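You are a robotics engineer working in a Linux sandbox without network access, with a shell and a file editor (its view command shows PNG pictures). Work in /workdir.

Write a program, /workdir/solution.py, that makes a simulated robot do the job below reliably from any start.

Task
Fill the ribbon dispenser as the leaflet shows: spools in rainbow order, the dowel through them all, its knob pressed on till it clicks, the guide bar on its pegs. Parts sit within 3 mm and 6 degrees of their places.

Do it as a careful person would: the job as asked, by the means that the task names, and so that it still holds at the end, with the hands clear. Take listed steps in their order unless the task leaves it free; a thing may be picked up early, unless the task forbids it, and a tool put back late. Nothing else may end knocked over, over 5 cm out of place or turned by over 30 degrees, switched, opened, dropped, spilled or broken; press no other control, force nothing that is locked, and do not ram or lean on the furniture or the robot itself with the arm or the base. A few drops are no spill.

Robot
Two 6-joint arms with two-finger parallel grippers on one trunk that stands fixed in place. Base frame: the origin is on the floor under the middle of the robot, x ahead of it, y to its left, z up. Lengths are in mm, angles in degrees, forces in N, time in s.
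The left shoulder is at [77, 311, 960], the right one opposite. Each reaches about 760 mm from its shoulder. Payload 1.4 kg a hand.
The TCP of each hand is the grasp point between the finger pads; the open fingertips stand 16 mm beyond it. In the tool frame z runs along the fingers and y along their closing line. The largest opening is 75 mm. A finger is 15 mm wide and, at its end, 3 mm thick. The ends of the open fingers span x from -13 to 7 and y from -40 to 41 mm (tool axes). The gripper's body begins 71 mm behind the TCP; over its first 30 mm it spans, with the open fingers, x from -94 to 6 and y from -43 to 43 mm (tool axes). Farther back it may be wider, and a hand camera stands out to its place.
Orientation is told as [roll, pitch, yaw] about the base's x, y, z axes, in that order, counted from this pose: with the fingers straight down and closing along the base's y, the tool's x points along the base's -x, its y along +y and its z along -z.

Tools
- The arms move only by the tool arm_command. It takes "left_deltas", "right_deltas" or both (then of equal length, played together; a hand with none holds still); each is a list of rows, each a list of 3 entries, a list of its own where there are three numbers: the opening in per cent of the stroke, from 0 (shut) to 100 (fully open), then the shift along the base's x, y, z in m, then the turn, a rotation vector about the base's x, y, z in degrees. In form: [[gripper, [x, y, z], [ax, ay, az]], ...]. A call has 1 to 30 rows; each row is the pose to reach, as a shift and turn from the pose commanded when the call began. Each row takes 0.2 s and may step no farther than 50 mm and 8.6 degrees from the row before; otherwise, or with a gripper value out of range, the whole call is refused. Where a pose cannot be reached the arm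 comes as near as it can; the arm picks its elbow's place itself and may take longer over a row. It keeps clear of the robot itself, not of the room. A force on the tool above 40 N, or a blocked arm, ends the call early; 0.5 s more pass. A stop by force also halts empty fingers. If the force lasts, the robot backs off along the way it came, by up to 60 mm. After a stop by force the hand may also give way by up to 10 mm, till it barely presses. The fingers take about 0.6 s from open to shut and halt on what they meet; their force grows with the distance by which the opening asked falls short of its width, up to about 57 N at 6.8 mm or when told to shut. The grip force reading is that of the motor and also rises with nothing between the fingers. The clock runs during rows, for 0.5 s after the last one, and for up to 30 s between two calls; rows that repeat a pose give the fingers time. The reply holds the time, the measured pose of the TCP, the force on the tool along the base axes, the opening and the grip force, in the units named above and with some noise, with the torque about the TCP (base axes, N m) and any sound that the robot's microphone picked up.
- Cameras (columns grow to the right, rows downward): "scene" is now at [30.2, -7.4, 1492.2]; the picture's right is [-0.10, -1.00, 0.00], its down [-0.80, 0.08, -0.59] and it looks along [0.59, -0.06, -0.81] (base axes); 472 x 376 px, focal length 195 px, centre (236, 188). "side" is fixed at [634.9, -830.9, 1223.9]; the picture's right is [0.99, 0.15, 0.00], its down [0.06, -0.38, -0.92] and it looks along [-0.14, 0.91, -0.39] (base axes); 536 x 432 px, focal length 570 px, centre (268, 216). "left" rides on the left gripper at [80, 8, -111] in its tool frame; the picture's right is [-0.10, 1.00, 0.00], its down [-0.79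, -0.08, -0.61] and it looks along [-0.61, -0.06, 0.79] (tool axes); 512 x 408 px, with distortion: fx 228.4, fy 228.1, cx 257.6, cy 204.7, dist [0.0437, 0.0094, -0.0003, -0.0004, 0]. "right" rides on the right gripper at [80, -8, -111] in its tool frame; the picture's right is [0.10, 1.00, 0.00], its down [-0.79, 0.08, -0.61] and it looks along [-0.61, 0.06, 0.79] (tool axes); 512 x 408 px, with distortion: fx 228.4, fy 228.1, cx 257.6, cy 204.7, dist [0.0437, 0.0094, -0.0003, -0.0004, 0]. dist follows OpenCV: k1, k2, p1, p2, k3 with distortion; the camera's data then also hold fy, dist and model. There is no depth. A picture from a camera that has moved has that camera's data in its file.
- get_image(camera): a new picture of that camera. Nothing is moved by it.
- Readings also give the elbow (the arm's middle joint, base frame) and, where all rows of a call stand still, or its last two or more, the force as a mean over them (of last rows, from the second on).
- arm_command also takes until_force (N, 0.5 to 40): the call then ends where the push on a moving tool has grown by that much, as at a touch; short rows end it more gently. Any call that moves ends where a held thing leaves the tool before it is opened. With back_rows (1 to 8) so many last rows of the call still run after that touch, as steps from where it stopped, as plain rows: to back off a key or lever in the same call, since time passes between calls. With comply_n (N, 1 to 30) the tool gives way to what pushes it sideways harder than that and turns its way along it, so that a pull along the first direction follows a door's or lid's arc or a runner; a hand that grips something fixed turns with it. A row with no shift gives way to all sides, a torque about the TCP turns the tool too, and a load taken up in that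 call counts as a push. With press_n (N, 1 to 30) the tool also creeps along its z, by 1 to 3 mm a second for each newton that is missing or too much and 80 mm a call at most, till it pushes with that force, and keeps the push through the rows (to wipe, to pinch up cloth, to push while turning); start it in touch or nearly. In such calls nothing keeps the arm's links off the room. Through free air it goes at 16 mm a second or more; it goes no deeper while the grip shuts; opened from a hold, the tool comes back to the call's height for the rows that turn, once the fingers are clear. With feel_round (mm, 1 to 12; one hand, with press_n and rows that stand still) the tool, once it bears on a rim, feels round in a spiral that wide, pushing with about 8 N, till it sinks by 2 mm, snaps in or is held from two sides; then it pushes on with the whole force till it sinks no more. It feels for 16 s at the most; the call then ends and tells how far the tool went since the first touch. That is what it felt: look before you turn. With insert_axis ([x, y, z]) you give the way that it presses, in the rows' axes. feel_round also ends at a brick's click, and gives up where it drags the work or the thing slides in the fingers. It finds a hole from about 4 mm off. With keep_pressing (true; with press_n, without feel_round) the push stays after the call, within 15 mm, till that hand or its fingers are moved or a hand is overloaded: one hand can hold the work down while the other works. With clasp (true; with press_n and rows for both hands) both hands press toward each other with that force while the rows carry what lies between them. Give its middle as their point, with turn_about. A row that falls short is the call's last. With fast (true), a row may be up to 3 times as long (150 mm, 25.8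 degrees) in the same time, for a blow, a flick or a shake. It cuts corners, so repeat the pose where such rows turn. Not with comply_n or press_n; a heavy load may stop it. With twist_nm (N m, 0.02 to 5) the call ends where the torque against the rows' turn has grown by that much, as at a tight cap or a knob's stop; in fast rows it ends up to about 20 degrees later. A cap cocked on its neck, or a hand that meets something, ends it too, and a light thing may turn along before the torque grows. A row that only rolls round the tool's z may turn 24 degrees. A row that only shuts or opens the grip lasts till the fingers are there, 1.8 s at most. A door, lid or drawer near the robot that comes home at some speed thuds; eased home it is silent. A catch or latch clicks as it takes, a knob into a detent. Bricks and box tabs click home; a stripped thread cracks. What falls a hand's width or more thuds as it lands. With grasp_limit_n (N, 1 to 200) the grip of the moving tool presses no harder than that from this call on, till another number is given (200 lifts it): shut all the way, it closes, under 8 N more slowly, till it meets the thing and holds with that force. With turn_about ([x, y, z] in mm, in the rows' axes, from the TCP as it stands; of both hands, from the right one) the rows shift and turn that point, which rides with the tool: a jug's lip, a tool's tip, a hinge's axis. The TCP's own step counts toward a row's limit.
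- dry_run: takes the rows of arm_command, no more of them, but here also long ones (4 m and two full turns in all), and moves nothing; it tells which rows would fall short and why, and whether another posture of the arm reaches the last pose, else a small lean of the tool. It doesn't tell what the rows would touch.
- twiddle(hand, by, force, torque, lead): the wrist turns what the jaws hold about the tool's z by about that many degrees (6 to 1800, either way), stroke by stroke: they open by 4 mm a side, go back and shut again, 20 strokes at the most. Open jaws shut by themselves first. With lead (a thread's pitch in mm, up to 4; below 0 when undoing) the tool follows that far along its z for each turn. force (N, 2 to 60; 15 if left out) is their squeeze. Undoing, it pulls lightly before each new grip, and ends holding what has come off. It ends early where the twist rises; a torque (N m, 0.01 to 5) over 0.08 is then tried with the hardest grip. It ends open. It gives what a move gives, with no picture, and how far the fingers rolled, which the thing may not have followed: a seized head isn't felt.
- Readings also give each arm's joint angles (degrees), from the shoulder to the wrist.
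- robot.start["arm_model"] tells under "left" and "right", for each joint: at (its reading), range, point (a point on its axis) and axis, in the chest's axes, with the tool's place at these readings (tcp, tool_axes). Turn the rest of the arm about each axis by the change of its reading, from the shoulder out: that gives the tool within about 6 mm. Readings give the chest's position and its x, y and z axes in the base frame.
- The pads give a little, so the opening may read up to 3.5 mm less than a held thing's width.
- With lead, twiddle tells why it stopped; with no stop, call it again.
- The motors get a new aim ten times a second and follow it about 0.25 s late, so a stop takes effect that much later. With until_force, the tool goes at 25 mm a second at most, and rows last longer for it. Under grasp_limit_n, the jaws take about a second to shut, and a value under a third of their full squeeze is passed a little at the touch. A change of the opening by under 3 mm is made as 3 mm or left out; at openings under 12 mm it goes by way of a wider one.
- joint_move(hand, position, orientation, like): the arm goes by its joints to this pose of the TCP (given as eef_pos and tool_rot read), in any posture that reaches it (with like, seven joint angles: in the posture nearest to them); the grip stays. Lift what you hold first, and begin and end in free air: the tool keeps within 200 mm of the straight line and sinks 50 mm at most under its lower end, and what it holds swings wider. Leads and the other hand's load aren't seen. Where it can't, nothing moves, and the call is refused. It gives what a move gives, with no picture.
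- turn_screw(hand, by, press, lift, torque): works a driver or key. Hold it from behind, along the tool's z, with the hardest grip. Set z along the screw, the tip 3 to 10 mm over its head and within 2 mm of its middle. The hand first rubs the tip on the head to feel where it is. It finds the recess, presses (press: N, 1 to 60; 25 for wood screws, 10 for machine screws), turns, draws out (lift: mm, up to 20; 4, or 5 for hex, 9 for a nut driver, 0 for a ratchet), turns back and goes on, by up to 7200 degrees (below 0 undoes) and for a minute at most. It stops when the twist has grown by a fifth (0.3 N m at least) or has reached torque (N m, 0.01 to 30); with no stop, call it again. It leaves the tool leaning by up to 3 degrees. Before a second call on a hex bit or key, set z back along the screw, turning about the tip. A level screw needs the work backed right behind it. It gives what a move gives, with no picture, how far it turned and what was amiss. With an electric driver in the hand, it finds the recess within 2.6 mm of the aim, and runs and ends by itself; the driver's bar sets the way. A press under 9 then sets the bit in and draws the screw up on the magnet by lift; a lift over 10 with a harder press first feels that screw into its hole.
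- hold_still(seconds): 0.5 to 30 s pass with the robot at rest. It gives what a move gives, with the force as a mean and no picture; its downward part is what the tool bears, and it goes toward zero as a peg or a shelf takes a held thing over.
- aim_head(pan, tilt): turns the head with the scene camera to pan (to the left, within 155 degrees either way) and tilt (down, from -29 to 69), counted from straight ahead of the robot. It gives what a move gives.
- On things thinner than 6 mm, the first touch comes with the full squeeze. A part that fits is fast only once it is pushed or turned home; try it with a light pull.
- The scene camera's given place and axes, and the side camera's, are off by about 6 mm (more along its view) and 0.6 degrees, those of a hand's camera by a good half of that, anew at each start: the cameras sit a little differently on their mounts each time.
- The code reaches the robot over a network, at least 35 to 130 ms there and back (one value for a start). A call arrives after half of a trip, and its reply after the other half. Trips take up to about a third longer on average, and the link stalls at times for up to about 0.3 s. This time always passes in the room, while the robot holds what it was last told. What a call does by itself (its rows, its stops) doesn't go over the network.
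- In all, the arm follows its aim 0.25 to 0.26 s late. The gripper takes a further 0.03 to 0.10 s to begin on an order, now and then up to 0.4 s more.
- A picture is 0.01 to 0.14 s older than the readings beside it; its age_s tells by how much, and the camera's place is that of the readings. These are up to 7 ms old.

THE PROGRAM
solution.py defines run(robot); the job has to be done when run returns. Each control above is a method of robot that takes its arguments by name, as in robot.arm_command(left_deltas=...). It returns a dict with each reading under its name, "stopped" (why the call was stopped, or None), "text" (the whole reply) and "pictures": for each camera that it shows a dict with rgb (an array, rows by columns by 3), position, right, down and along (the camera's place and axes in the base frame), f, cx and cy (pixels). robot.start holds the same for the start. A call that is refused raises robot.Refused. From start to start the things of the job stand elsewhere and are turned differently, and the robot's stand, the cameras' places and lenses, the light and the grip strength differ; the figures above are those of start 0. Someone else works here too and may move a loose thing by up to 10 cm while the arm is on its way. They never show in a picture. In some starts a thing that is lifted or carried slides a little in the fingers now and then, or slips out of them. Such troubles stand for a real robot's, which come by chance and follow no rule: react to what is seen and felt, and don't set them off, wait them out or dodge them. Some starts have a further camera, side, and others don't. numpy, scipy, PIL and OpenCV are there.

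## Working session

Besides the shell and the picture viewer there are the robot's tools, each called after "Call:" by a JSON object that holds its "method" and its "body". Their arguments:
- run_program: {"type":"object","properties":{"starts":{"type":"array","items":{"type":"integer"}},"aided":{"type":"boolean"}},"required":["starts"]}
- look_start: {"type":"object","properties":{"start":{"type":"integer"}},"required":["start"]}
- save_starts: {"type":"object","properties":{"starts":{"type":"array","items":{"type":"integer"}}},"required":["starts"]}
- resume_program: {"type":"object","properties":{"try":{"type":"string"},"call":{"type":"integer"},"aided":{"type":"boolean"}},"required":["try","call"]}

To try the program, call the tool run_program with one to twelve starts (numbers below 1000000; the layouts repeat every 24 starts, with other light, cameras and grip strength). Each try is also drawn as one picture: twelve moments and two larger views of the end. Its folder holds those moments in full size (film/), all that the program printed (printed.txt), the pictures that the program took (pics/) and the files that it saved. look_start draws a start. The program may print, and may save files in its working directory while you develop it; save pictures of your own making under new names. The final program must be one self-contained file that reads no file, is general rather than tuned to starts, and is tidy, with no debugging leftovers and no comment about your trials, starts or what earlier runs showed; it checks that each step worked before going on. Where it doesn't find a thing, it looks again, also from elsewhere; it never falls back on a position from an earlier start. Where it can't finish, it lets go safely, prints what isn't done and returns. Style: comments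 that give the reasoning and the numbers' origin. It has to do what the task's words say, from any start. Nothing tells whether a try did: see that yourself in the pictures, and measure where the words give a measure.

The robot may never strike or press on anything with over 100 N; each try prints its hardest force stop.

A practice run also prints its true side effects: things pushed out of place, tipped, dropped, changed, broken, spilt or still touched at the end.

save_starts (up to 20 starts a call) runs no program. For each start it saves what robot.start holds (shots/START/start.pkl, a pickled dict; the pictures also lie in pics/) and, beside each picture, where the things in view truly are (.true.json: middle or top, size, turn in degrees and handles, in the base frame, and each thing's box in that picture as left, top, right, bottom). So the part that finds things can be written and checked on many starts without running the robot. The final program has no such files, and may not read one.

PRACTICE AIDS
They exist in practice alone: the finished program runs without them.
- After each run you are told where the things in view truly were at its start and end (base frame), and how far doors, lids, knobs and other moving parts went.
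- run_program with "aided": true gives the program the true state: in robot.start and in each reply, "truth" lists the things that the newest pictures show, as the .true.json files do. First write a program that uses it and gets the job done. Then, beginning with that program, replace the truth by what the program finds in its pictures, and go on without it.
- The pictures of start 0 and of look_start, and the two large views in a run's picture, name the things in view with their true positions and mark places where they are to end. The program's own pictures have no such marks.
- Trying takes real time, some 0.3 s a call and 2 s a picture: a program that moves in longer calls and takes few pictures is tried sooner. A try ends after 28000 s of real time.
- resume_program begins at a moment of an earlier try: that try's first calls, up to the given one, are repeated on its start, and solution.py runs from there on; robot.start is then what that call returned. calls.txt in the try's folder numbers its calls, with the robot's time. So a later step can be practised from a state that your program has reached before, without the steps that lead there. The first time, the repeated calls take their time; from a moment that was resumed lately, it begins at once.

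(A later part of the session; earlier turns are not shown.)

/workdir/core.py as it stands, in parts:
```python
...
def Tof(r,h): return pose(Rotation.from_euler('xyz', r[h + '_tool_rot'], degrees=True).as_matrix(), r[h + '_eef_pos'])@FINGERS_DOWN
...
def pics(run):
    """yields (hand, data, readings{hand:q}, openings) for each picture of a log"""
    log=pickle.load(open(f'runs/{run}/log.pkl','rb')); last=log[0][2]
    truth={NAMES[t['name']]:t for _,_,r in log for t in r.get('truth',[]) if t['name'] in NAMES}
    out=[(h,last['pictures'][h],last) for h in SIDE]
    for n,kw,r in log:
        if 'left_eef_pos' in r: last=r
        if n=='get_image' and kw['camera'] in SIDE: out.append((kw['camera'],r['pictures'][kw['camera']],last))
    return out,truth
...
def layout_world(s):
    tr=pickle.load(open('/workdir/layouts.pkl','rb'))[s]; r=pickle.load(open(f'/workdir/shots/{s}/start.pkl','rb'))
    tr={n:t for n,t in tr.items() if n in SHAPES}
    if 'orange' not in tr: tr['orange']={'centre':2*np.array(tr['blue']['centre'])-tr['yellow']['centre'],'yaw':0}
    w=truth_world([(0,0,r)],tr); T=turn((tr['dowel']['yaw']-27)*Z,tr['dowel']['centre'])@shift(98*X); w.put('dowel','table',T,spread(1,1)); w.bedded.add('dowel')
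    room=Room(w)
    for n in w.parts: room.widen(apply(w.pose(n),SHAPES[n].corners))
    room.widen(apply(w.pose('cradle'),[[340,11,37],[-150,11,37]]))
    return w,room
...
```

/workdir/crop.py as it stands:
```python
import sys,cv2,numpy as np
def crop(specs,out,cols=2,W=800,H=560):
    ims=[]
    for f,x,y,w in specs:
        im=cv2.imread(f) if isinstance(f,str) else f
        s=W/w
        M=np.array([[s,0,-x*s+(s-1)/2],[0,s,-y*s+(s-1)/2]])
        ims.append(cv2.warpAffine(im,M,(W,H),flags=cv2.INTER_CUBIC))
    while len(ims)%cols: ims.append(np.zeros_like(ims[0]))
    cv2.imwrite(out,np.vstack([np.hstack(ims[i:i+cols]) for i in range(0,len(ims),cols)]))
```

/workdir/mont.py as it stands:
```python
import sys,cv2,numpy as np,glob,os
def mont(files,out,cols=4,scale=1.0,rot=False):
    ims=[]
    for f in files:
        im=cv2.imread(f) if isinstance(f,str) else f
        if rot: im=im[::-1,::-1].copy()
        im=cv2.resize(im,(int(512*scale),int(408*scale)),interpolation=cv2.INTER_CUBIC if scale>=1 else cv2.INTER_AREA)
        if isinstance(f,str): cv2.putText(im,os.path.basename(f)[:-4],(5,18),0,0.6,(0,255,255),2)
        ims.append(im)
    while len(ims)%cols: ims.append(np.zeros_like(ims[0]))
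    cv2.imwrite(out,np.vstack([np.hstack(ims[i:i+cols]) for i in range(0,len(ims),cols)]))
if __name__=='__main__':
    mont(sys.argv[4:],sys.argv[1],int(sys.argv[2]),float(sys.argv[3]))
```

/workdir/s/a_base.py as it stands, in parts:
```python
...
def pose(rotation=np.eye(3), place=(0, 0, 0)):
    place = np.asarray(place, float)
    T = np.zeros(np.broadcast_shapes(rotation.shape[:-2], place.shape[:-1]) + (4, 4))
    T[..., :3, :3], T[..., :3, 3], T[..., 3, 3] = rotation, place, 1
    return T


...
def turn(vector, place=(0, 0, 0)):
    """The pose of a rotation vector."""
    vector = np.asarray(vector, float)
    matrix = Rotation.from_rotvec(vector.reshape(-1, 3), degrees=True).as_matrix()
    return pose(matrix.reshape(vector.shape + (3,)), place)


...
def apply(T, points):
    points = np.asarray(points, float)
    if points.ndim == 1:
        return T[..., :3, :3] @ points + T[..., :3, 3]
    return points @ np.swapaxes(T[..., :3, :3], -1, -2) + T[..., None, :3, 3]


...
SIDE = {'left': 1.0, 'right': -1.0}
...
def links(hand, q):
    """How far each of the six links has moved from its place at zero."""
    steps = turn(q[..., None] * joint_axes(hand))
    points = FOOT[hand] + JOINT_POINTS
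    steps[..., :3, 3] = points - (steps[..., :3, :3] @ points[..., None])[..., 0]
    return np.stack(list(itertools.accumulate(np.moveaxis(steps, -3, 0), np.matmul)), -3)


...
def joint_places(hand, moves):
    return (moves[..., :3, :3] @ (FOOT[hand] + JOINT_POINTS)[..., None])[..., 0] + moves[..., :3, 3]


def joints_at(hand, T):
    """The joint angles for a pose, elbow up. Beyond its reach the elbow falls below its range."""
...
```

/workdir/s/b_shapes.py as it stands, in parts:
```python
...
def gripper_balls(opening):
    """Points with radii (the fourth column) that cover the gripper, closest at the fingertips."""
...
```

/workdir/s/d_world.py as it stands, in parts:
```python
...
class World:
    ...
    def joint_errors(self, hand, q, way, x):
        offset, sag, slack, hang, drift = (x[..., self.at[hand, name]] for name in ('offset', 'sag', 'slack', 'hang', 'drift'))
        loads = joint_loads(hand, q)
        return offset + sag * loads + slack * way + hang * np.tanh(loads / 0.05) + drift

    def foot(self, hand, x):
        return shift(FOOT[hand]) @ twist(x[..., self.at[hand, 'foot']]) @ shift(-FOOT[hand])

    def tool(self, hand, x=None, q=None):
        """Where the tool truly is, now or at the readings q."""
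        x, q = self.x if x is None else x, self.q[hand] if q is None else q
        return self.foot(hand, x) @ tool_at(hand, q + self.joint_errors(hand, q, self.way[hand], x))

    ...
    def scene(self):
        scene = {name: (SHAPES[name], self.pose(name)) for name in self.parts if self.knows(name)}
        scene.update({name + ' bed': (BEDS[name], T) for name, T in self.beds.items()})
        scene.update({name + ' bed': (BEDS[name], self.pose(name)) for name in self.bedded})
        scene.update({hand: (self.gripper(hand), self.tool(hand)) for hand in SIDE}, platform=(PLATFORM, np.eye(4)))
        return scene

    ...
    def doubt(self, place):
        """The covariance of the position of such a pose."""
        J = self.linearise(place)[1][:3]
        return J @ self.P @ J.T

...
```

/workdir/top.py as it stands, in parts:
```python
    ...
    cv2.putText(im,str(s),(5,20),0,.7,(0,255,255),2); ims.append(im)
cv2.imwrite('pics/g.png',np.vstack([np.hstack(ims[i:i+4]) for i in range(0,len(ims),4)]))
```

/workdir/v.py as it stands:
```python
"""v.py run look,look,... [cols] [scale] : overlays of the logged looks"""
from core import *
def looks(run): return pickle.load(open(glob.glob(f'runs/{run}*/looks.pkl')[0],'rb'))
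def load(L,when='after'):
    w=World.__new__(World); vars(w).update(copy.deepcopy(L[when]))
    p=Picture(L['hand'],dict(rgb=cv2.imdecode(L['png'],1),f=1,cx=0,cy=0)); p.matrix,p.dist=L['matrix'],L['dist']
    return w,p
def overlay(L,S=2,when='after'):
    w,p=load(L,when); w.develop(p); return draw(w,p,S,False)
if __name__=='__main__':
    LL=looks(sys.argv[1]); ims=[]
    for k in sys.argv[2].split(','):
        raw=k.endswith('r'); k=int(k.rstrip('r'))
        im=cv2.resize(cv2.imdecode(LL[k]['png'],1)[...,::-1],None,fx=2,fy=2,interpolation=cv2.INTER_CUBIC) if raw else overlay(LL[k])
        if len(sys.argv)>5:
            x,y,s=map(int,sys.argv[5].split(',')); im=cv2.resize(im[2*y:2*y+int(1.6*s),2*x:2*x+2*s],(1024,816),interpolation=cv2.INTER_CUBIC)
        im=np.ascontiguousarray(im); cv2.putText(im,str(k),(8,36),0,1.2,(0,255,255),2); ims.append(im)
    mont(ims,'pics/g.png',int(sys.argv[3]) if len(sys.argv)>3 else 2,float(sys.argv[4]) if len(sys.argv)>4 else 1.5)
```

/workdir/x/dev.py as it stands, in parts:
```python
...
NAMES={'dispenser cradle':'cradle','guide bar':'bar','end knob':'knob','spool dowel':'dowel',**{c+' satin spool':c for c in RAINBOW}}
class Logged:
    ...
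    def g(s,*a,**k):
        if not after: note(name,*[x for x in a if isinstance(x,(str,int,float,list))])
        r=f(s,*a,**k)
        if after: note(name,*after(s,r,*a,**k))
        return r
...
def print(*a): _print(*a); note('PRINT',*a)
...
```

Call:
{"method": "run_program", "body": {"starts": [2,8,18], "aided": true}}

```text
start 2: the program ran to its end; ended at 767 s after 336 calls; force stops 0; side effects: none; picture: runs/016_start2/film.png
truly, at the start (base frame, mm): dispenser cradle middle [368.0, 359.0, 773.0], turned -30.0 degrees; red satin spool middle [569.0, 200.0, 774.0], turned -146.0 degrees; orange satin spool middle [62.0, 558.0, 774.0], turned -150.0 degrees; yellow satin spool middle [116.0, 464.0, 774.0], turned 30.0 degrees; green satin spool middle [539.0, 245.0, 774.0], turned 34.0 degrees; blue satin spool middle [89.0, 511.0, 774.0], turned -151.0 degrees; purple satin spool middle [599.0, 155.0, 774.0], turned 34.0 degrees; spool dowel middle [588.0, 383.0, 759.0], turned -10.0 degrees; guide bar middle [398.0, 243.0, 750.0], turned -43.0 degrees; end knob middle [125.0, 681.0, 750.0], turned -164.0 degrees; spool holder middle [89.0, 511.0, 749.0], turned -60.0 degrees; spool holder middle [569.0, 200.0, 749.0], turned -56.0 degrees; ribbon dispenser leaflet middle [477.0, 670.0, 873.0], turned -34.0 degrees
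truly, at the end (base frame, mm): dispenser cradle middle [357.0, 368.0, 773.0], turned -29.0 degrees; red satin spool middle [301.0, 411.0, 777.0], turned 61.0 degrees; orange satin spool middle [325.0, 398.0, 777.0], turned 61.0 degrees; yellow satin spool middle [350.0, 384.0, 777.0], turned -119.0 degrees; green satin spool middle [374.0, 371.0, 777.0], turned -119.0 degrees; blue satin spool middle [398.0, 357.0, 777.0], turned -119.0 degrees; purple satin spool middle [423.0, 345.0, 777.0], turned 61.0 degrees; spool dowel middle [367.0, 375.0, 776.0], turned -119.0 degrees; guide bar middle [340.0, 337.0, 758.0], turned -29.0 degrees; end knob middle [273.0, 426.0, 776.0], turned -119.0 degrees; spool holder middle [87.0, 509.0, 749.0], turned -60.0 degrees
yellow: the left hand was stopped (stopped in row 15 (left hand): the arm was blocked; the commanded pose is now the measured one)
dowel: the left hand was stopped (row 2 (row 2: the arm would meet the other arm; short by 4.0 mm and 0.0 degrees))
dowel [0.5 0. ] at 422s
knob [0. 0.] at 578s
bar: the bar lies otherwise than planned
bar [0.2 1.2] at 756s
The dispenser is filled.
real 1593s, 113 looks, 336 calls

start 8: the program ran to its end; ended at 317 s after 147 calls; force stops 0; side effects: none; picture: runs/016_start8/film.png
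truly, at the start (base frame, mm): dispenser cradle middle [569.0, 48.0, 773.0], turned -86.0 degrees; red satin spool middle [529.0, -179.0, 774.0], turned 173.0 degrees; orange satin spool middle [431.0, 263.0, 774.0], turned -140.0 degrees; yellow satin spool middle [500.0, 180.0, 774.0], turned 40.0 degrees; green satin spool middle [536.0, -125.0, 774.0], turned -7.0 degrees; blue satin spool middle [465.0, 221.0, 774.0], turned -140.0 degrees; purple satin spool middle [522.0, -232.0, 774.0], turned -7.0 degrees; spool dowel middle [745.0, -130.0, 759.0], turned -44.0 degrees; guide bar middle [470.0, 65.0, 750.0], turned -58.0 degrees; end knob middle [374.0, 178.0, 750.0], turned -99.0 degrees; spool holder middle [465.0, 221.0, 749.0], turned -50.0 degrees; grooved post middle [577.0, -548.0, 814.0], turned -79.0 degrees; grooved post middle [629.0, -538.0, 814.0], turned -79.0 degrees; spool holder middle [529.0, -179.0, 749.0], turned -97.0 degrees; grooved post middle [680.0, -528.0, 814.0], turned -79.0 degrees; post stand middle [654.0, -533.0, 751.0], turned 11.0 degrees
truly, at the end (base frame, mm): dispenser cradle middle [569.0, 49.0, 773.0], turned -86.0 degrees; red satin spool middle [576.0, 120.0, 777.0], turned 4.0 degrees; orange satin spool middle [578.0, 92.0, 777.0], turned 4.0 degrees; yellow satin spool middle [580.0, 65.0, 777.0], turned 4.0 degrees; green satin spool middle [582.0, 36.0, 777.0], turned 4.0 degrees; blue satin spool middle [583.0, 9.0, 777.0], turned 4.0 degrees; purple satin spool middle [586.0, -20.0, 777.0], turned 4.0 degrees; spool dowel middle [796.0, -111.0, 748.0], turned 28.0 degrees; guide bar middle [470.0, 65.0, 750.0], turned -58.0 degrees; end knob middle [374.0, 178.0, 750.0], turned -99.0 degrees; spool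 holder middle [466.0, 221.0, 749.0], turned -49.0 degrees; spool holder middle [528.0, -178.0, 749.0], turned -97.0 degrees
yellow: the yellow was not seen where it was expected
green: the green was not seen where it was expected
dowel: the right hand was held up 36 mm short
dowel: the dowel was not seen where it was expected
dowel: no grasp for the dowel
dowel: no grasp for the dowel
dowel: no grasp for the dowel
dowel: no grasp for the dowel
dowel: no grasp for the dowel
dowel: no grasp for the dowel
dowel: given up
Not done: dowel, knob, bar
real 579s, 51 looks, 147 calls

start 18: the program ran to its end; ended at 1420 s after 587 calls; force stops 0; side effects: none; picture: runs/016_start18/film.png
truly, at the start (base frame, mm): dispenser cradle middle [427.0, 458.0, 773.0], turned -26.0 degrees; red satin spool middle [617.0, 260.0, 774.0], turned -135.0 degrees; orange satin spool middle [109.0, 551.0, 774.0], turned -90.0 degrees; yellow satin spool middle [217.0, 551.0, 774.0], turned 90.0 degrees; green satin spool middle [580.0, 299.0, 774.0], turned 44.0 degrees; blue satin spool middle [163.0, 551.0, 774.0], turned -90.0 degrees; purple satin spool middle [655.0, 222.0, 774.0], turned 44.0 degrees; spool dowel middle [669.0, 424.0, 759.0], turned -7.0 degrees; guide bar middle [261.0, 438.0, 750.0], turned -7.0 degrees; end knob middle [327.0, 576.0, 750.0], turned -27.0 degrees; spool holder middle [163.0, 551.0, 749.0], turned 0.0 degrees; spool holder middle [617.0, 260.0, 749.0], turned -46.0 degrees
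truly, at the end (base frame, mm): dispenser cradle middle [339.0, 378.0, 773.0], turned -59.0 degrees; red satin spool middle [312.0, 445.0, 777.0], turned -149.0 degrees; orange satin spool middle [326.0, 421.0, 777.0], turned -149.0 degrees; yellow satin spool middle [340.0, 396.0, 777.0], turned -149.0 degrees; green satin spool middle [355.0, 371.0, 777.0], turned -149.0 degrees; blue satin spool middle [369.0, 348.0, 777.0], turned -149.0 degrees; purple satin spool middle [384.0, 324.0, 777.0], turned 31.0 degrees; spool dowel middle [351.0, 379.0, 776.0], turned 30.0 degrees; guide bar middle [594.0, 431.0, 750.0], turned 136.0 degrees; end knob middle [386.0, 536.0, 750.0], turned -143.0 degrees; spool holder middle [160.0, 546.0, 749.0], turned 0.0 degrees
red: the left hand was stopped (row 16 (row 16: joint 6 at its end (1 is at the shoulder); short by 2.0 mm and 5.0 degrees))
green: the left hand was held up 12 mm short
green: the left hand was held up 9 mm short
dowel: the cradle was not seen where it was expected
dowel: the right hand was stopped (row 23 (row 23: the arm would meet the other arm; short by 22.0 mm and 3.0 degrees))
dowel [0.7 0. ] at 501s
knob: the left hand was held up 15 mm short
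knob: the left hand was held up 7 mm short
knob: the left hand was held up 13 mm short
knob: the left hand was held up 16 mm short
knob: the left hand was held up 14 mm short
knob: the knob did not find the tip
knob: the knob did not find the tip
knob: the knob did not find the tip
knob: given up
Not done: knob, bar
real 3385s, 174 looks, 587 calls
```

```bash
cd /workdir; cat > lg.sh <<'E'
#!/bin/bash
# lg.sh RUN from to [width] : the log's lines of those calls
awk -v a=$2 -v b=$3 '$1+0>=a && $1+0<=b && $2 ~ /s$/' runs/$1/log.txt | grep -v "hardest press of base, trunk or arm so far: [0-9]* N'\]$" | sed -E 's/ +/ /g; s/ \([0-9.]+s\)//; s/\[ /[/g' | cut -c1-${4:-170}
E
chmod +x lg.sh; grep -n -E "PRINT|REPLY" runs/016_start2/log.txt | cut -c1-200; ./lg.sh 016_start2 44 60; echo; ./lg.sh 016_start2 236 336 | grep -v -E "viewpoint|approach|search"
```

```text
60: 43   108s   REPLY ['the left forearm leant on something, up to 40 N', 'stopped in row 15 (left hand): the arm was blocked; the commanded pose is now the measured one']
61: 43   108s PRINT yellow: the left hand was stopped (stopped in row 15 (left hand): the arm was blocked; the commanded pose is now the measured one)
254:177   397s   REPLY ['left hand out of reach, approached as far as the arm can: row 2 (row 2: the arm would meet the other arm; short by 4.0 mm and 0.0 degrees)']
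255:177   397s PRINT dowel: the left hand was stopped (row 2 (row 2: the arm would meet the other arm; short by 4.0 mm and 0.0 degrees))
274:187   422s PRINT dowel [0.5 0. ] at 422s
368:255   570s   REPLY ['heard: snap']
377:261   578s PRINT knob [0. 0.] at 578s
412:282   623s PRINT bar: the bar lies otherwise than planned
474:333   756s PRINT bar [0.2 1.2] at 756s
479:336   767s PRINT The dispenser is filled.
 45 114s look#14 l ('yellow',) yel 0.85/94, blu 0.95/108
 46 116s slide l err [0.5 -3.1 0.9] 0.5° F [-0.5 -0.3 0.7]
 47 116s look#15 l ('yellow',) yel 0.77/133, blu 0.88/151 m:cradle1
 48 120s slide l err [-0.9 -0.4 -0.1] 0.3° F [-0.3 0.2 0.8]
 49 121s set_grip l 0 -> 52.5
 50 124s seat_for yellow held [-2.7 0. 9.3] axis [-0.86 -0. -0.5 ] seat [-14. 11. 37.]
 50 124s approach left cradle
 52 131s look#16 l ('cradle',) cra 0.90/265, red 0.92/53, ora 0.91/43, yel 0.89/88, dow 0.74/38
 52 131s seat_for yellow held [-2.3 -0.1 9.2] axis [-0.86 -0. -0.5 ] seat [-14. 11. 37.]
 53 135s slide l err [-1.8 -0.1 -1.7] 0.6° F [0.2 0.8 0.2]
 54 135s look#17 l ('cradle', 'yellow') cra 0.89/279, red 1.00/33, ora 0.83/88, yel 0.94/87, bar 0.67/133 !17, dow 0.90/20
 55 138s slide l err [-0.7 1.4 -2.6] 0.5° F [-0.2 -0.3 1.2]
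 56 139s slide l err [0.8 0.5 3.8] 0.8° F [-1.6 -0.8 2.8]
 56 139s let_go left 59.5
 57 140s set_grip l 59.5 -> 59.5
 59 143s look#18 l ('yellow',) cra 0.92/276, red 0.87/85 !19, ora 1.00/79, yel 0.90/86, dow 0.88/25
 59 143s search ['cradle']
 59 143s search ['green']
 59 143s fetch green
 59 143s search ['green']
 59 143s park right
 59 143s close_on left green 54
 59 143s approach left green

236 525s look#82 r ('cradle', 'knob') cra 0.88/158, red 0.75/77, ora 0.80/64, gre 0.79/53, blu 0.57/40, kno 0.55/22
236 525s watch knob out -25.5 org [-0.1 1.5] tip [-0. 1.5] sd [0.51 0.57 0.75] cradle [335.5 383.6] TRUE [-25.7 -0.2 0.8]
237 525s look#83 r ('cradle', 'knob') cra 0.87/156, red 0.72/72, ora 0.72/68, yel 0.53/89, gre 0.76/54, blu 0.59/41, kno 0.58/24
237 525s watch knob out -25.4 org [-0.1 1.6] tip [0. 1.4] sd [0.43 0.55 0.62] cradle [335.5 383.6] TRUE [-25.7 -0.2 0.8]
238 525s look#84 r ('cradle', 'knob') cra 0.87/158, red 0.76/71, ora 0.78/64, yel 0.52/91, gre 0.78/49, kno 0.58/24
238 525s watch knob out -25.4 org [0. 1.5] tip [0.1 1.4] sd [0.4 0.54 0.57] cradle [335.4 383.5] TRUE [-25.7 -0.2 0.8]
238 525s take_head ['right'] [] 20.0
238 525s close_on right dowel 22
240 534s look#85 r ('dowel',) cra 0.79/82, gre 0.69/29, blu 0.83/72, pur 0.94/53, dow 0.91/22
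241 536s slide r err [1.6 -2.3 0.3] 0.1° F [0.1 -2.2 0.7]
242 536s look#86 r ('dowel',) cra 0.78/77, gre 0.61/33, blu 0.84/86, pur 0.87/68, dow 0.83/30
243 539s slide r err [0.9 -1.7 0.5] 0.3° F [-0.6 -1.1 0.4]
244 540s set_grip r 0 -> 20.8
245 540s look#87 r ('cradle',) cra 0.75/88, gre 0.69/39, blu 0.77/90, pur 0.82/82, dow 0.53/15
246 540s look#88 l ('knob',) cra 0.82/125, red 0.91/23, ora 0.74/47, yel 0.61/28, dow 0.80/15, kno 1.00/10
247 544s slide l err [1.2 3.4 1.5] 0.6° F [-1.5 0.5 1.3]
248 544s look#89 l ('knob', 'cradle') cra 0.83/125, red 0.88/25, ora 0.81/42, yel 0.55/33, dow 0.75/20, kno 0.62/16
250 553s rub l stroke [0. -2.6 4.3] (0, 0.9, -0.9) knob at [-10.5 0. -0.4] TRUE [-10.8 0.6 -0.2]
250 553s squeeze left 3 0.5
251 555s press l F 3.0 mv [2.9 -1.9 1.1] r F 3.0 mv [0.7 -0.7 0.2] out 9.0
253 563s rub l stroke [0. -2.6 4.3] (1.8, 2.7, -0.4) knob at [-9.3 -2.6 -0.2] TRUE [-7.7 1.4 -0.2]
253 563s squeeze left 3 0.5
254 565s press l F 3.0 mv [3.2 -2.2 0.5] r F 3.0 mv [-0.5 -0.8 0.2] out 6.9
254 565s squeeze left 20.0
255 570s REPLY ['heard: snap']
255 570s press l F 20.0 mv [1.7 -1.6 0.6] r F 20.0 mv [0.3 -2.2 0.7] out 5.5
255 570s let_go left 32
256 572s set_grip l 32 -> 31.8
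258 574s look#90 r ('cradle',) cra 0.71/78, gre 0.62/40, blu 0.78/88, pur 0.83/78, dow 0.93/14
258 574s let_go right 30.8
259 576s set_grip r 30.8 -> 30.8
261 578s look#91 r ('dowel',) cra 0.90/71, gre 0.57/23, blu 0.78/65, pur 0.86/58, dow 0.77/26
261 578s CHECKPOINT knob
261 578s PRINT knob [0. 0.] at 578s
261 578s swing
261 578s take_head [(array([[0.99, -0.17, 0. , 77.81],
261 578s park right
262 586s close_on left dowel 22
265 594s look#92 l ('dowel',) cra 0.93/114, gre 0.97/34, blu 0.98/86, pur 0.92/87, dow 0.91/23
266 597s slide l err [-0.2 2.4 -0. ] 0.2° F [-0.1 -0.5 0.6]
267 597s look#93 l ('dowel',) cra 0.95/111, gre 0.98/51, blu 0.89/83, pur 0.93/83, dow 0.95/22
268 600s slide l err [0.7 1.1 0.1] 0.4° F [0.2 0.3 -0.3]
269 601s set_grip l 0 -> 20.8
270 601s look#94 l ('cradle',) cra 0.90/112, gre 1.00/50, blu 0.64/97, pur 0.86/73
273 606s look#95 l ('cradle',) cra 0.91/122, gre 0.93/40, blu 0.81/80, pur 0.86/81
273 606s let_go left 30.5
274 608s set_grip l 30.5 -> 30.5
276 610s look#96 l ('dowel',) cra 0.97/114, gre 0.86/44, blu 0.90/82, pur 0.90/89, dow 0.88/24
276 610s inspect cradle
278 613s look#97 l ('cradle',) cra 0.92/141, yel 0.61/61, gre 0.94/96, blu 0.96/68, pur 0.75/87, dow 0.77/26
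278 613s fetch bar
278 613s park right
278 613s close_on left bar 16
282 623s look#98 l ('bar',) bar 0.89/195
282 623s PRINT bar: the bar lies otherwise than planned
282 623s fetch bar
282 623s park right
282 623s close_on left bar 16
286 632s look#99 l ('bar',) bar 0.82/246 !21
287 635s slide l err [-1.7 -0.4 -0.5] 0.4° F [-0.5 0.1 -0.5]
288 635s look#100 l ('bar',) bar 0.91/234
289 637s slide l err [-1.9 -2.4 -0.1] 0.7° F [-0.5 0. 0.3]
290 640s shake l dq [-0.19 -0.09 0.19 0.28 -0.04 -0.21] [-1.8 -1.6 -0.2]
291 641s set_grip l 0 -> 15.0
292 643s seat_for bar held [-44.3 0. 12.5] axis [1. -0. -0.] seat [0. -35. 18.]
294 646s look#101 l ('cradle',) cra 0.80/35, red 0.83/52, ora 0.87/62, yel 0.84/43, gre 0.83/18, bar 0.99/127, kno 0.97/30
295 650s slide l err [-2.6 0.5 0.7] 0.2° F [1.5 -1. -0.1]
296 650s look#102 l ('bar',) cra 0.93/40, red 0.60/43, ora 0.74/42, yel 0.65/23, bar 0.98/114, kno 0.92/39
299 658s look#103 r ('cradle', 'bar') cra 0.88/34, gre 0.65/17, blu 0.67/30, pur 0.90/21, bar 0.89/165, dow 1.00/26
299 658s watch bar out -3.0 org [-1.3 16.1] tip [-1. 15.8] sd [0.23 0.29 0.29] cradle [353.7 362.6] TRUE [-2.9 -0.9 16. ]
300 661s slide l err [-1.1 0.4 1.3] 0.1° F [-0.8 -0.1 -0.5]
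301 664s shake l dq [-0.07 -0.27 0.05 0.39 -0.09 0.09] [-1.3 -0.2 1.1]
302 667s shake l dq [0.01 -0.36 0.16 0.47 0. 0.26] [-2.1 -0.5 1.3]
303 669s slide l err [-2.5 -0.2 6.5] 0.4° F [-2.6 -1. 8.1]
304 669s look#104 l ('bar',) cra 0.91/43, red 0.59/44, ora 0.84/38, yel 0.68/19, bar 0.98/128 !26, kno 0.94/32
305 669s look#105 r ('cradle', 'bar') cra 0.89/18, gre 0.84/19, blu 0.73/26, pur 0.84/25, bar 0.94/151, dow 0.93/27
305 669s watch bar out -2.3 org [-1.6 10.5] tip [-1.8 10.6] sd [0.25 0.34 0.32] cradle [353.5 362. ] TRUE [-2. -2.7 11. ]
306 674s slide l err [-1.4 0.1 -0. ] 0.3° F [-0.4 0.6 -0.3]
307 677s shake l dq [0.05 -0.02 0.13 0.22 0.06 0.18] [-1.8 -0.4 -0.1]
308 679s slide l err [-2.8 -0.4 6.8] 0.5° F [-2.3 -1.1 6.5]
310 692s wiggle l bar at [-1.7 -2. 10.6] TRUE [-2. -2.7 11. ]
311 692s look#106 l ('bar',) cra 0.94/31, red 0.68/38, ora 0.76/46, yel 0.75/20, bar 0.98/128 !34, kno 0.95/37
312 692s look#107 r ('cradle', 'bar') cra 0.95/21, blu 0.69/36, pur 0.88/25, bar 0.92/158, dow 0.96/27
312 692s watch bar out -2.6 org [-2.8 11.3] tip [-3.1 11.4] sd [0.25 0.35 0.32] cradle [354. 362.7] TRUE [-2. -2.7 11. ]
313 697s slide l err [-2.3 -0.6 -0.7] 0.1° F [0.1 -0.1 -0.4]
314 700s shake l dq [0.09 -0.17 0.22 0.34 -0.07 0.32] [-2.5 -1.1 0.3]
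315 702s slide l err [-2.8 -1.1 7. ] 0.3° F [-1.4 -0.7 8.2]
317 715s wiggle l bar at [-2.1 -2.8 10.7] TRUE [-2. -2.7 11. ]
318 715s look#108 l ('bar',) cra 0.90/31, red 0.68/41, ora 0.82/49, yel 0.65/20, bar 0.97/125 !22, kno 0.88/34
319 715s look#109 r ('cradle', 'bar') cra 1.00/21, blu 0.73/33, pur 0.88/26, bar 0.93/160 !16, dow 0.96/26
319 715s watch bar out -2.4 org [-2.9 11.1] tip [-2.2 10.8] sd [0.22 0.34 0.28] cradle [354.2 362.9] TRUE [-2. -2.7 11. ]
320 720s slide l err [-2.2 -0.5 0.8] 0.5° F [0.3 -0.8 0.2]
321 723s shake l dq [-0.02 -0.4 0.46 -0.02 0.03 0.34] [-2.2 -0.3 0.5]
322 726s shake l dq [0.08 -0.18 0.24 0.13 0.02 0.21] [-1.7 -0.7 0.2]
323 729s shake l dq [-0.13 -0.21 0.09 0.23 -0.1 0.26] [-1.2 -0. 0.7]
324 732s shake l dq [-0.01 -0.14 0.07 0.28 0.04 0.31] [-1.4 -0.2 0.6]
325 734s slide l err [-0.9 -0.1 1.1] 0.1° F [0.1 -0.1 0. ]
327 747s wiggle l bar at [-0.3 -2.1 1.3] TRUE [1. 0.1 1. ]
328 747s look#110 l ('bar',) cra 0.97/36, red 0.62/42, ora 0.72/39, yel 0.58/19, bar 0.90/126, kno 0.95/39
329 747s look#111 r ('cradle', 'bar') cra 0.91/23, blu 0.62/29, pur 0.88/25, bar 0.93/183, dow 1.00/25
329 747s watch bar out -0.2 org [-0.5 1.3] tip [-1. 1.2] sd [0.2 0.3 0.27] cradle [353.5 361.8] TRUE [1. 0.1 1. ]
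330 752s slide l err [0.3 0.5 2.3] 0.2° F [0.6 -0.5 3.4]
330 752s let_go left 24
331 753s set_grip l 24 -> 24.0
333 756s look#112 l ('bar',) cra 0.86/29, red 0.88/58, ora 0.93/67, yel 0.88/32, bar 0.81/248, kno 0.97/36
333 756s CHECKPOINT bar
333 756s PRINT bar [0.2 1.2] at 756s
333 756s park left
334 761s park right
336 767s park left
336 767s park right
336 767s PRINT The dispenser is filled.
336 767s CHECKPOINT end
```

```bash
cd /workdir; export OMP_NUM_THREADS=1; cat > /tmp/q.py <<'E'
from v import *
L=pickle.load(open('runs/016_start2/log.pkl','rb')); LL=looks('016_start2'); w=load(LL[89])[0]; ax=w.pose('cradle')[:3,:3]
for n,f,kw,r in L:
    if 247<=n<=258 and f=='arm_command':
        t={NAMES[x['name']]:x for x in r.get('truth',[]) if x['name'] in NAMES}
        print(n,*[h[0]+str((w.tool(h,q=joints_at(h,Tof(r,h)))[:3,3]@ax).round(1)) for h in SIDE],*[k[:3]+str((np.array(t[k]['centre'])@ax).round(1)) for k in('cradle','dowel','knob') if k in t],r['left_opening'],r['right_opening'])
M=pickle.load(open('runs/016_start2/moves.pkl','rb')); w=load(LL[13])[0]
for m in M:
    if m['n'] in (42,43):
        for q in m['path'][::2]:
            P=apply(w.foot('left',w.x),joint_places('left',links('left',q+w.joint_errors('left',q,0,w.x)))); print(m['n'],q.round(),'elbow',P[2].round(),'j4',P[3].round(),'tcp',w.tool('left',q=q)[:3,3].round())
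        q=m['q'];  P=apply(w.foot('left',w.x),joint_places('left',links('left',q+w.joint_errors('left',q,0,w.x)))); print('END',q.round(),'elbow',P[2].round(),'j4',P[3].round(),'tcp',w.tool('left',q=q)[:3,3].round())
E
python3 - < /tmp/q.py; ./lg.sh 016_start2 38 44
```

```text
247 l[-223.7  511.5  784.8] r[  9.3 504.7 781.4] cra[-98.1 505.  773.1] dow[-93.9 516.9 777.1] kno[-219.3  516.7  778.1] 20.8 20.8
249 l[-216.2  507.3  784.1] r[  9.9 504.8 781.2] cra[-98.1 505.  773.1] dow[-93.1 516.3 777.1] kno[-211.6  512.   778.1] 20.8 20.8
250 l[-215.6  508.5  782.8] r[  9.9 504.8 781.2] cra[-98.1 505.  773.1] dow[-93.1 516.3 777.1] kno[-211.1  514.2  777.1] 20.8 20.8
251 l[-212.7  506.5  784.1] r[ 10.6 504.2 781.4] cra[-97.9 503.6 773. ] dow[-94.3 514.7 777.1] kno[-207.2  511.1  777.1] 20.8 20.8
252 l[-214.7  505.4  784. ] r[ 10.3 503.7 781.5] cra[-98.5 502.8 773. ] dow[-94.9 513.9 777.1] kno[-209.2  510.1  777.1] 20.8 20.8
253 l[-214.4  506.   783.3] r[ 10.5 503.9 781.4] cra[-98.5 502.8 773. ] dow[-94.9 513.9 777.1] kno[-208.6  510.9  777.1] 20.8 20.8
254 l[-211.3  503.8  784. ] r[ 10.1 503.1 781.7] cra[-99.7 501.2 773. ] dow[-96.2 512.3 777.1] kno[-205.4  508.5  777.1] 20.8 20.8
255 l[-209.6  502.2  784.7] r[ 10.4 500.8 782.6] cra[-100.2  499.   774. ] dow[-96.6 510.1 778.1] kno[-203.9  507.3  778.1] 20.8 20.8
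256 l[-210.8  506.3  786.6] r[ 11.5 501.4 782.2] cra[-100.2  499.   773. ] dow[-96.  510.9 777.1] kno[-202.5  507.4  777.1] 31.8 20.8
257 l[-247.3  494.1  816.2] r[ 11.5 501.4 782.3] cra[-100.2  499.   773. ] dow[-96.  510.9 777.1] kno[-202.5  507.4  777.1] 31.8 20.8
42 [-12.  16. 117.  46.  90. -41.] elbow [ 149.  321. 1214.] j4 [ 364.  366. 1090.] tcp [326. 390. 850.]
42 [-11.   6. 111.  61.  90. -40.] elbow [ 107.  312. 1223.] j4 [ 347.  360. 1162.] tcp [309. 384. 922.]
42 [-14.  -0. 107.  73.  90. -39.] elbow [  77.  307. 1224.] j4 [ 321.  366. 1210.] tcp [280. 384. 970.]
42 [-23.   1. 108.  74.  88. -35.] elbow [  80.  312. 1224.] j4 [ 312.  408. 1199.] tcp [255. 405. 961.]
42 [-32.   1. 109.  75.  86. -30.] elbow [  79.  316. 1224.] j4 [ 293.  447. 1194.] tcp [231. 421. 958.]
42 [-40.   1. 110.  76.  84. -26.] elbow [  77.  320. 1224.] j4 [ 268.  482. 1188.] tcp [208. 432. 956.]
42 [-49.   1. 111.  78.  82. -22.] elbow [  75.  324. 1224.] j4 [ 238.  512. 1182.] tcp [185. 439. 955.]
42 [-58.   2. 112.  79.  80. -17.] elbow [  72.  328. 1224.] j4 [ 204.  538. 1176.] tcp [164. 444. 954.]
42 [-66.   3. 109.  80.  79. -12.] elbow [  70.  336. 1223.] j4 [ 170.  563. 1179.] tcp [150. 458. 960.]
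END [-67.   2. 110.  80.  80. -13.] elbow [  69.  333. 1224.] j4 [ 168.  561. 1179.] tcp [148. 458. 958.]
43 [-71.   4. 108.  81.  79. -10.] elbow [  69.  340. 1223.] j4 [ 152.  574. 1180.] tcp [142. 465. 962.]
43 [-79.   5. 106.  83.  78.  -4.] elbow [  64.  348. 1223.] j4 [ 113.  592. 1181.] tcp [125. 477. 966.]
43 [-87.   6. 104.  84.  77.   1.] elbow [  58.  355. 1222.] j4 [  70.  604. 1182.] tcp [105. 488. 971.]
43 [-96.   8. 102.  85.  76.   6.] elbow [  49.  361. 1221.] j4 [  25.  609. 1183.] tcp [ 83. 498. 975.]
43 [-104.    9.  101.   87.   75.   11.] elbow [  39.  366. 1219.] j4 [ -21.  608. 1184.] tcp [ 60. 506. 980.]
43 [-112.   11.   99.   87.   73.   16.] elbow [  28.  371. 1217.] j4 [ -63.  603. 1178.] tcp [ 36. 513. 977.]
43 [-108.   18.  110.   73.   71.   12.] elbow [  24.  401. 1209.] j4 [ -43.  617. 1097.] tcp [ 56. 511. 905.]
43 [-104.   25.  120.   58.   70.    9.] elbow [  23.  432. 1197.] j4 [ -19.  610. 1023.] tcp [ 78. 489. 839.]
43 [-103.   27.  123.   54.   69.    8.] elbow [  23.  439. 1193.] j4 [ -13.  604. 1006.] tcp [ 84. 481. 824.]
END [-108.   16.  107.   77.   72.   13.] elbow [  25.  393. 1212.] j4 [ -48.  616. 1118.] tcp [ 51. 512. 924.]
 38 91s slide l err [-0.9 0.6 0.7] 0.2° F [0.9 -0.6 1.3]
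 38 91s let_go left 60.0
 39 92s set_grip l 60.0 -> 60.0
 41 94s look#13 l ('orange',) cra 0.80/307, red 0.96/53, ora 0.95/65
 41 94s search ['cradle']
 41 94s search ['yellow']
 41 94s fetch yellow
 41 94s search ['yellow']
 41 94s park right
 41 94s close_on left yellow 54
 41 94s approach left yellow
 43 108s REPLY ['the left forearm leant on something, up to 40 N', 'stopped in row 15 (left hand): the arm was blocked; the commanded pose is now the measured one']
 43 108s PRINT yellow: the left hand was stopped (stopped in row 15 (left hand): the arm was blocked; the commanded pose is now the measured one)
 43 108s search ['cradle']
 43 108s search ['yellow']
 43 108s fetch yellow
 43 108s search ['yellow']
 43 108s park right
 43 108s close_on left yellow 54
 43 108s approach left yellow
```

View /workdir/runs/016_start2/film.png

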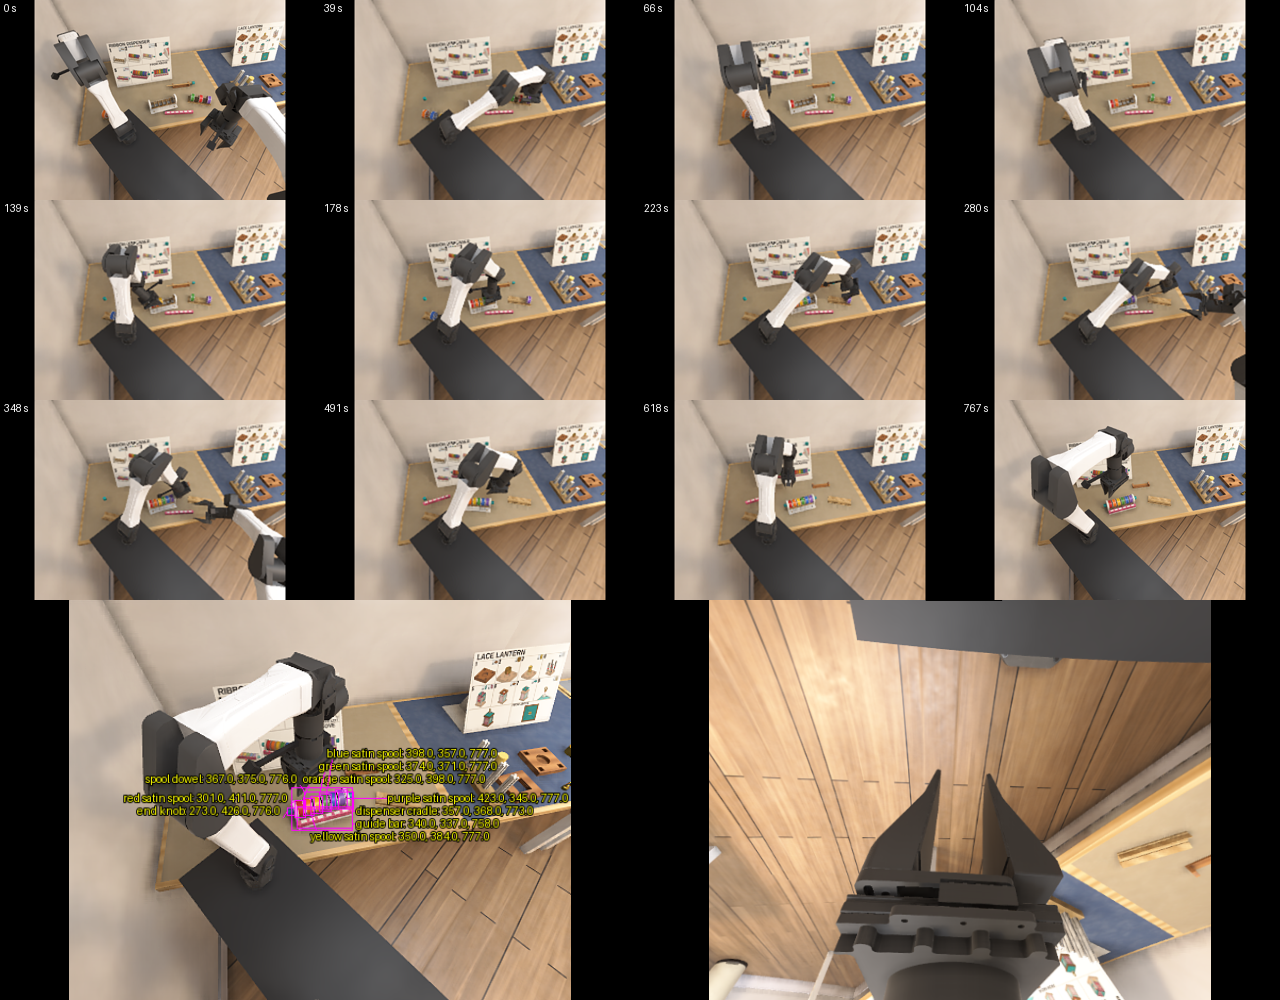

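```bash
cd /workdir; export OMP_NUM_THREADS=1; cat > /tmp/q.py <<'E'
from core import *
L=pickle.load(open('layouts.pkl','rb')); ims=[]
for s in (2,4,6,7,16,17,18,23,0):
    r=pickle.load(open(f'shots/{s}/start.pkl','rb')); p=r['pictures']['scene']; w,_=layout_world(s)
    lf=[t for n,t in L[s].items() if 'ribbon' in n and 'leaflet' in n]
    R=np.array([p['right'],p['down'],p['along']]); S=0.36
    uu,vv=np.meshgrid(np.arange(430),np.arange(400)); P=np.stack([900-vv/S,1000-uu/S,740+0*uu],-1)
    c=(P-p['position'])@R.T; m=(p['f']*c[...,:2]/np.maximum(c[...,2:],1)+[p['cx'],p['cy']]).astype(np.float32)
    im=cv2.remap(np.array(p['rgb'],np.uint8)[...,::-1].copy(),m[...,0],m[...,1],cv2.INTER_CUBIC)
    def px(p): return np.c_[(1000-p[...,1])*S,(900-p[...,0])*S].astype(np.int32)
    for n,(sh,T) in w.scene().items():
        if n not in SIDE: cv2.polylines(im,[cv2.convexHull(px(apply(T,sh.corners)))],True,(0,0,255),1)
    if s==2: cv2.circle(im,tuple(px(np.array([[-48,616,0]]))[0]),14,(255,0,0),1)
    cv2.putText(im,'%d yaw %s'%(s,lf[0]['yaw'] if lf else '?'),(3,14),0,0.5,(0,0,0),2); ims.append(im)
cv2.imwrite('pics/g.png',np.vstack([np.hstack(ims[i:i+3]) for i in range(0,9,3)]))
E
python3 - < /tmp/q.py
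```

```text
(no output)
```

View /workdir/pics/g.png

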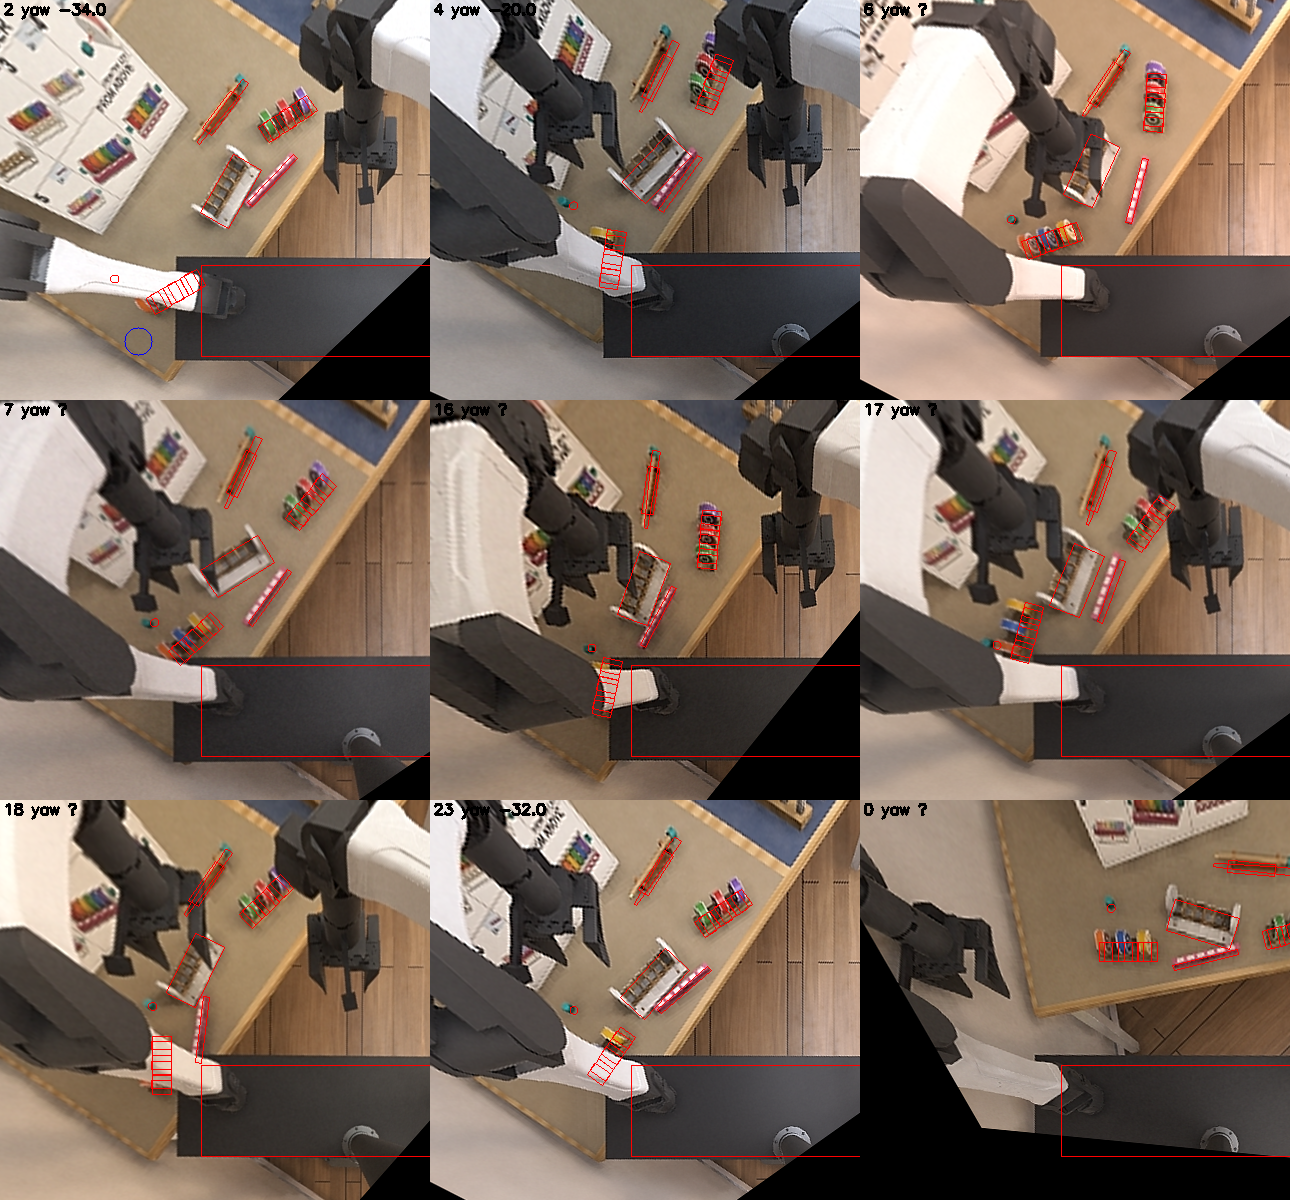

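```bash
cd /workdir; export OMP_NUM_THREADS=1; cat > /tmp/q.py <<'E'
from core import *
ims=[]; W={}
for s in range(24):
    r=pickle.load(open(f'shots/{s}/start.pkl','rb')); p=r['pictures']['scene']; w,_=layout_world(s)
    R=np.array([p['right'],p['down'],p['along']]); rgb=np.array(p['rgb'],np.float32); sat=(rgb[...,0]-rgb[...,2])/(rgb.sum(-1)+30)
    def uv(P): c=(P-p['position'])@R.T; return (p['f']*c[...,:2]/np.maximum(c[...,2:],1)+[p['cx'],p['cy']]).astype(np.float32)
    def at(P): m=uv(P); return cv2.remap(sat,m[...,0],m[...,1],cv2.INTER_LINEAR,borderValue=np.nan)
    pts=np.vstack([apply(T,sh.corners) for n,(sh,T) in w.scene().items() if n not in SIDE and n!='platform']); c=w.pose('cradle')[:3,3]
    d=w.pose('dowel')[:3,3]-w.pose('knob')[:3,3]; y0=np.degrees(np.arctan2(d[1],d[0])); best=(-1,)
    for yaw in np.arange(y0-35,y0+25,0.5):
        u=turn(yaw*Z)[:3,0]; v=np.cross(Z,u); lo=((pts-c)@u).min(); gaps=np.arange(30,400,3.)
        P=c+(lo-gaps)[:,None,None]*u+np.arange(-250,400,6.)[:,None]*v
        sc=np.clip(np.nan_to_num(at(P+7*u)-np.maximum(at(P-7*u),at(P-25*u))),-0.02,0.06).sum(1)
        if sc.max()>best[0]: best=(sc.max(),yaw,gaps[sc.argmax()],u,(c@u+lo-gaps[sc.argmax()]))
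    W[s]=(best[3],best[4]); print(s,'score %.1f yaw %.0f gap %.0f'%best[:3],'start hand %.0f'%(apply(w.tool('left'),gripper_balls(75.)[:,:3])@best[3]-best[4]).min(),end=' | ')
    im=rgb.astype(np.uint8)[...,::-1].copy(); u=best[3]; v=np.cross(Z,u); a=c+(best[4]-c@u)*u
    for t in range(-250,400,25): cv2.circle(im,tuple(uv(a+t*v).astype(int).tolist()),2,(255,0,0),-1)
    ims.append(cv2.resize(im[60:330,:330],(220,180)))
pickle.dump(W,open('walls.pkl','wb'))
cv2.imwrite('pics/g.png',np.vstack([np.hstack(ims[i:i+6]) for i in range(0,24,6)]))
E
python3 - < /tmp/q.py
```

```text
0 score 5.7 yaw -80 gap 213 start hand -8 | 1 score 4.3 yaw -78 gap 165 start hand 305 | 2 score 4.4 yaw -33 gap 138 start hand 52 | 3 score 3.4 yaw -79 gap 177 start hand 309 | 4 score 3.8 yaw -32 gap 132 start hand 319 | 5 score 2.8 yaw -62 gap 123 start hand 245 | 6 score 2.6 yaw -35 gap 198 start hand 337 | 7 score 2.7 yaw -32 gap 228 start hand 342 | 8 score 3.7 yaw -80 gap 213 start hand 260 | 9 score 2.6 yaw -78 gap 111 start hand 316 | 10 score 5.6 yaw -80 gap 204 start hand -8 | 11 score 2.6 yaw -59 gap 117 start hand 248 | 12 score 2.5 yaw -78 gap 99 start hand 318 | 13 score 5.3 yaw -78 gap 144 start hand 2 | 14 score 2.8 yaw -76 gap 144 start hand 303 | 15 score 3.4 yaw -78 gap 165 start hand 340 | 16 score 2.3 yaw -30 gap 180 start hand 395 | 17 score 3.0 yaw -33 gap 219 start hand 363 | 18 score 6.1 yaw -35 gap 156 start hand 390 | 19 score 1.8 yaw -36 gap 171 start hand 194 | 20 score 2.4 yaw -78 gap 87 start hand 310 | 21 score 4.0 yaw -77 gap 132 start hand 254 | 22 score 3.3 yaw -80 gap 150 start hand 300 | 23 score 4.2 yaw -32 gap 183 start hand 350 | 
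```

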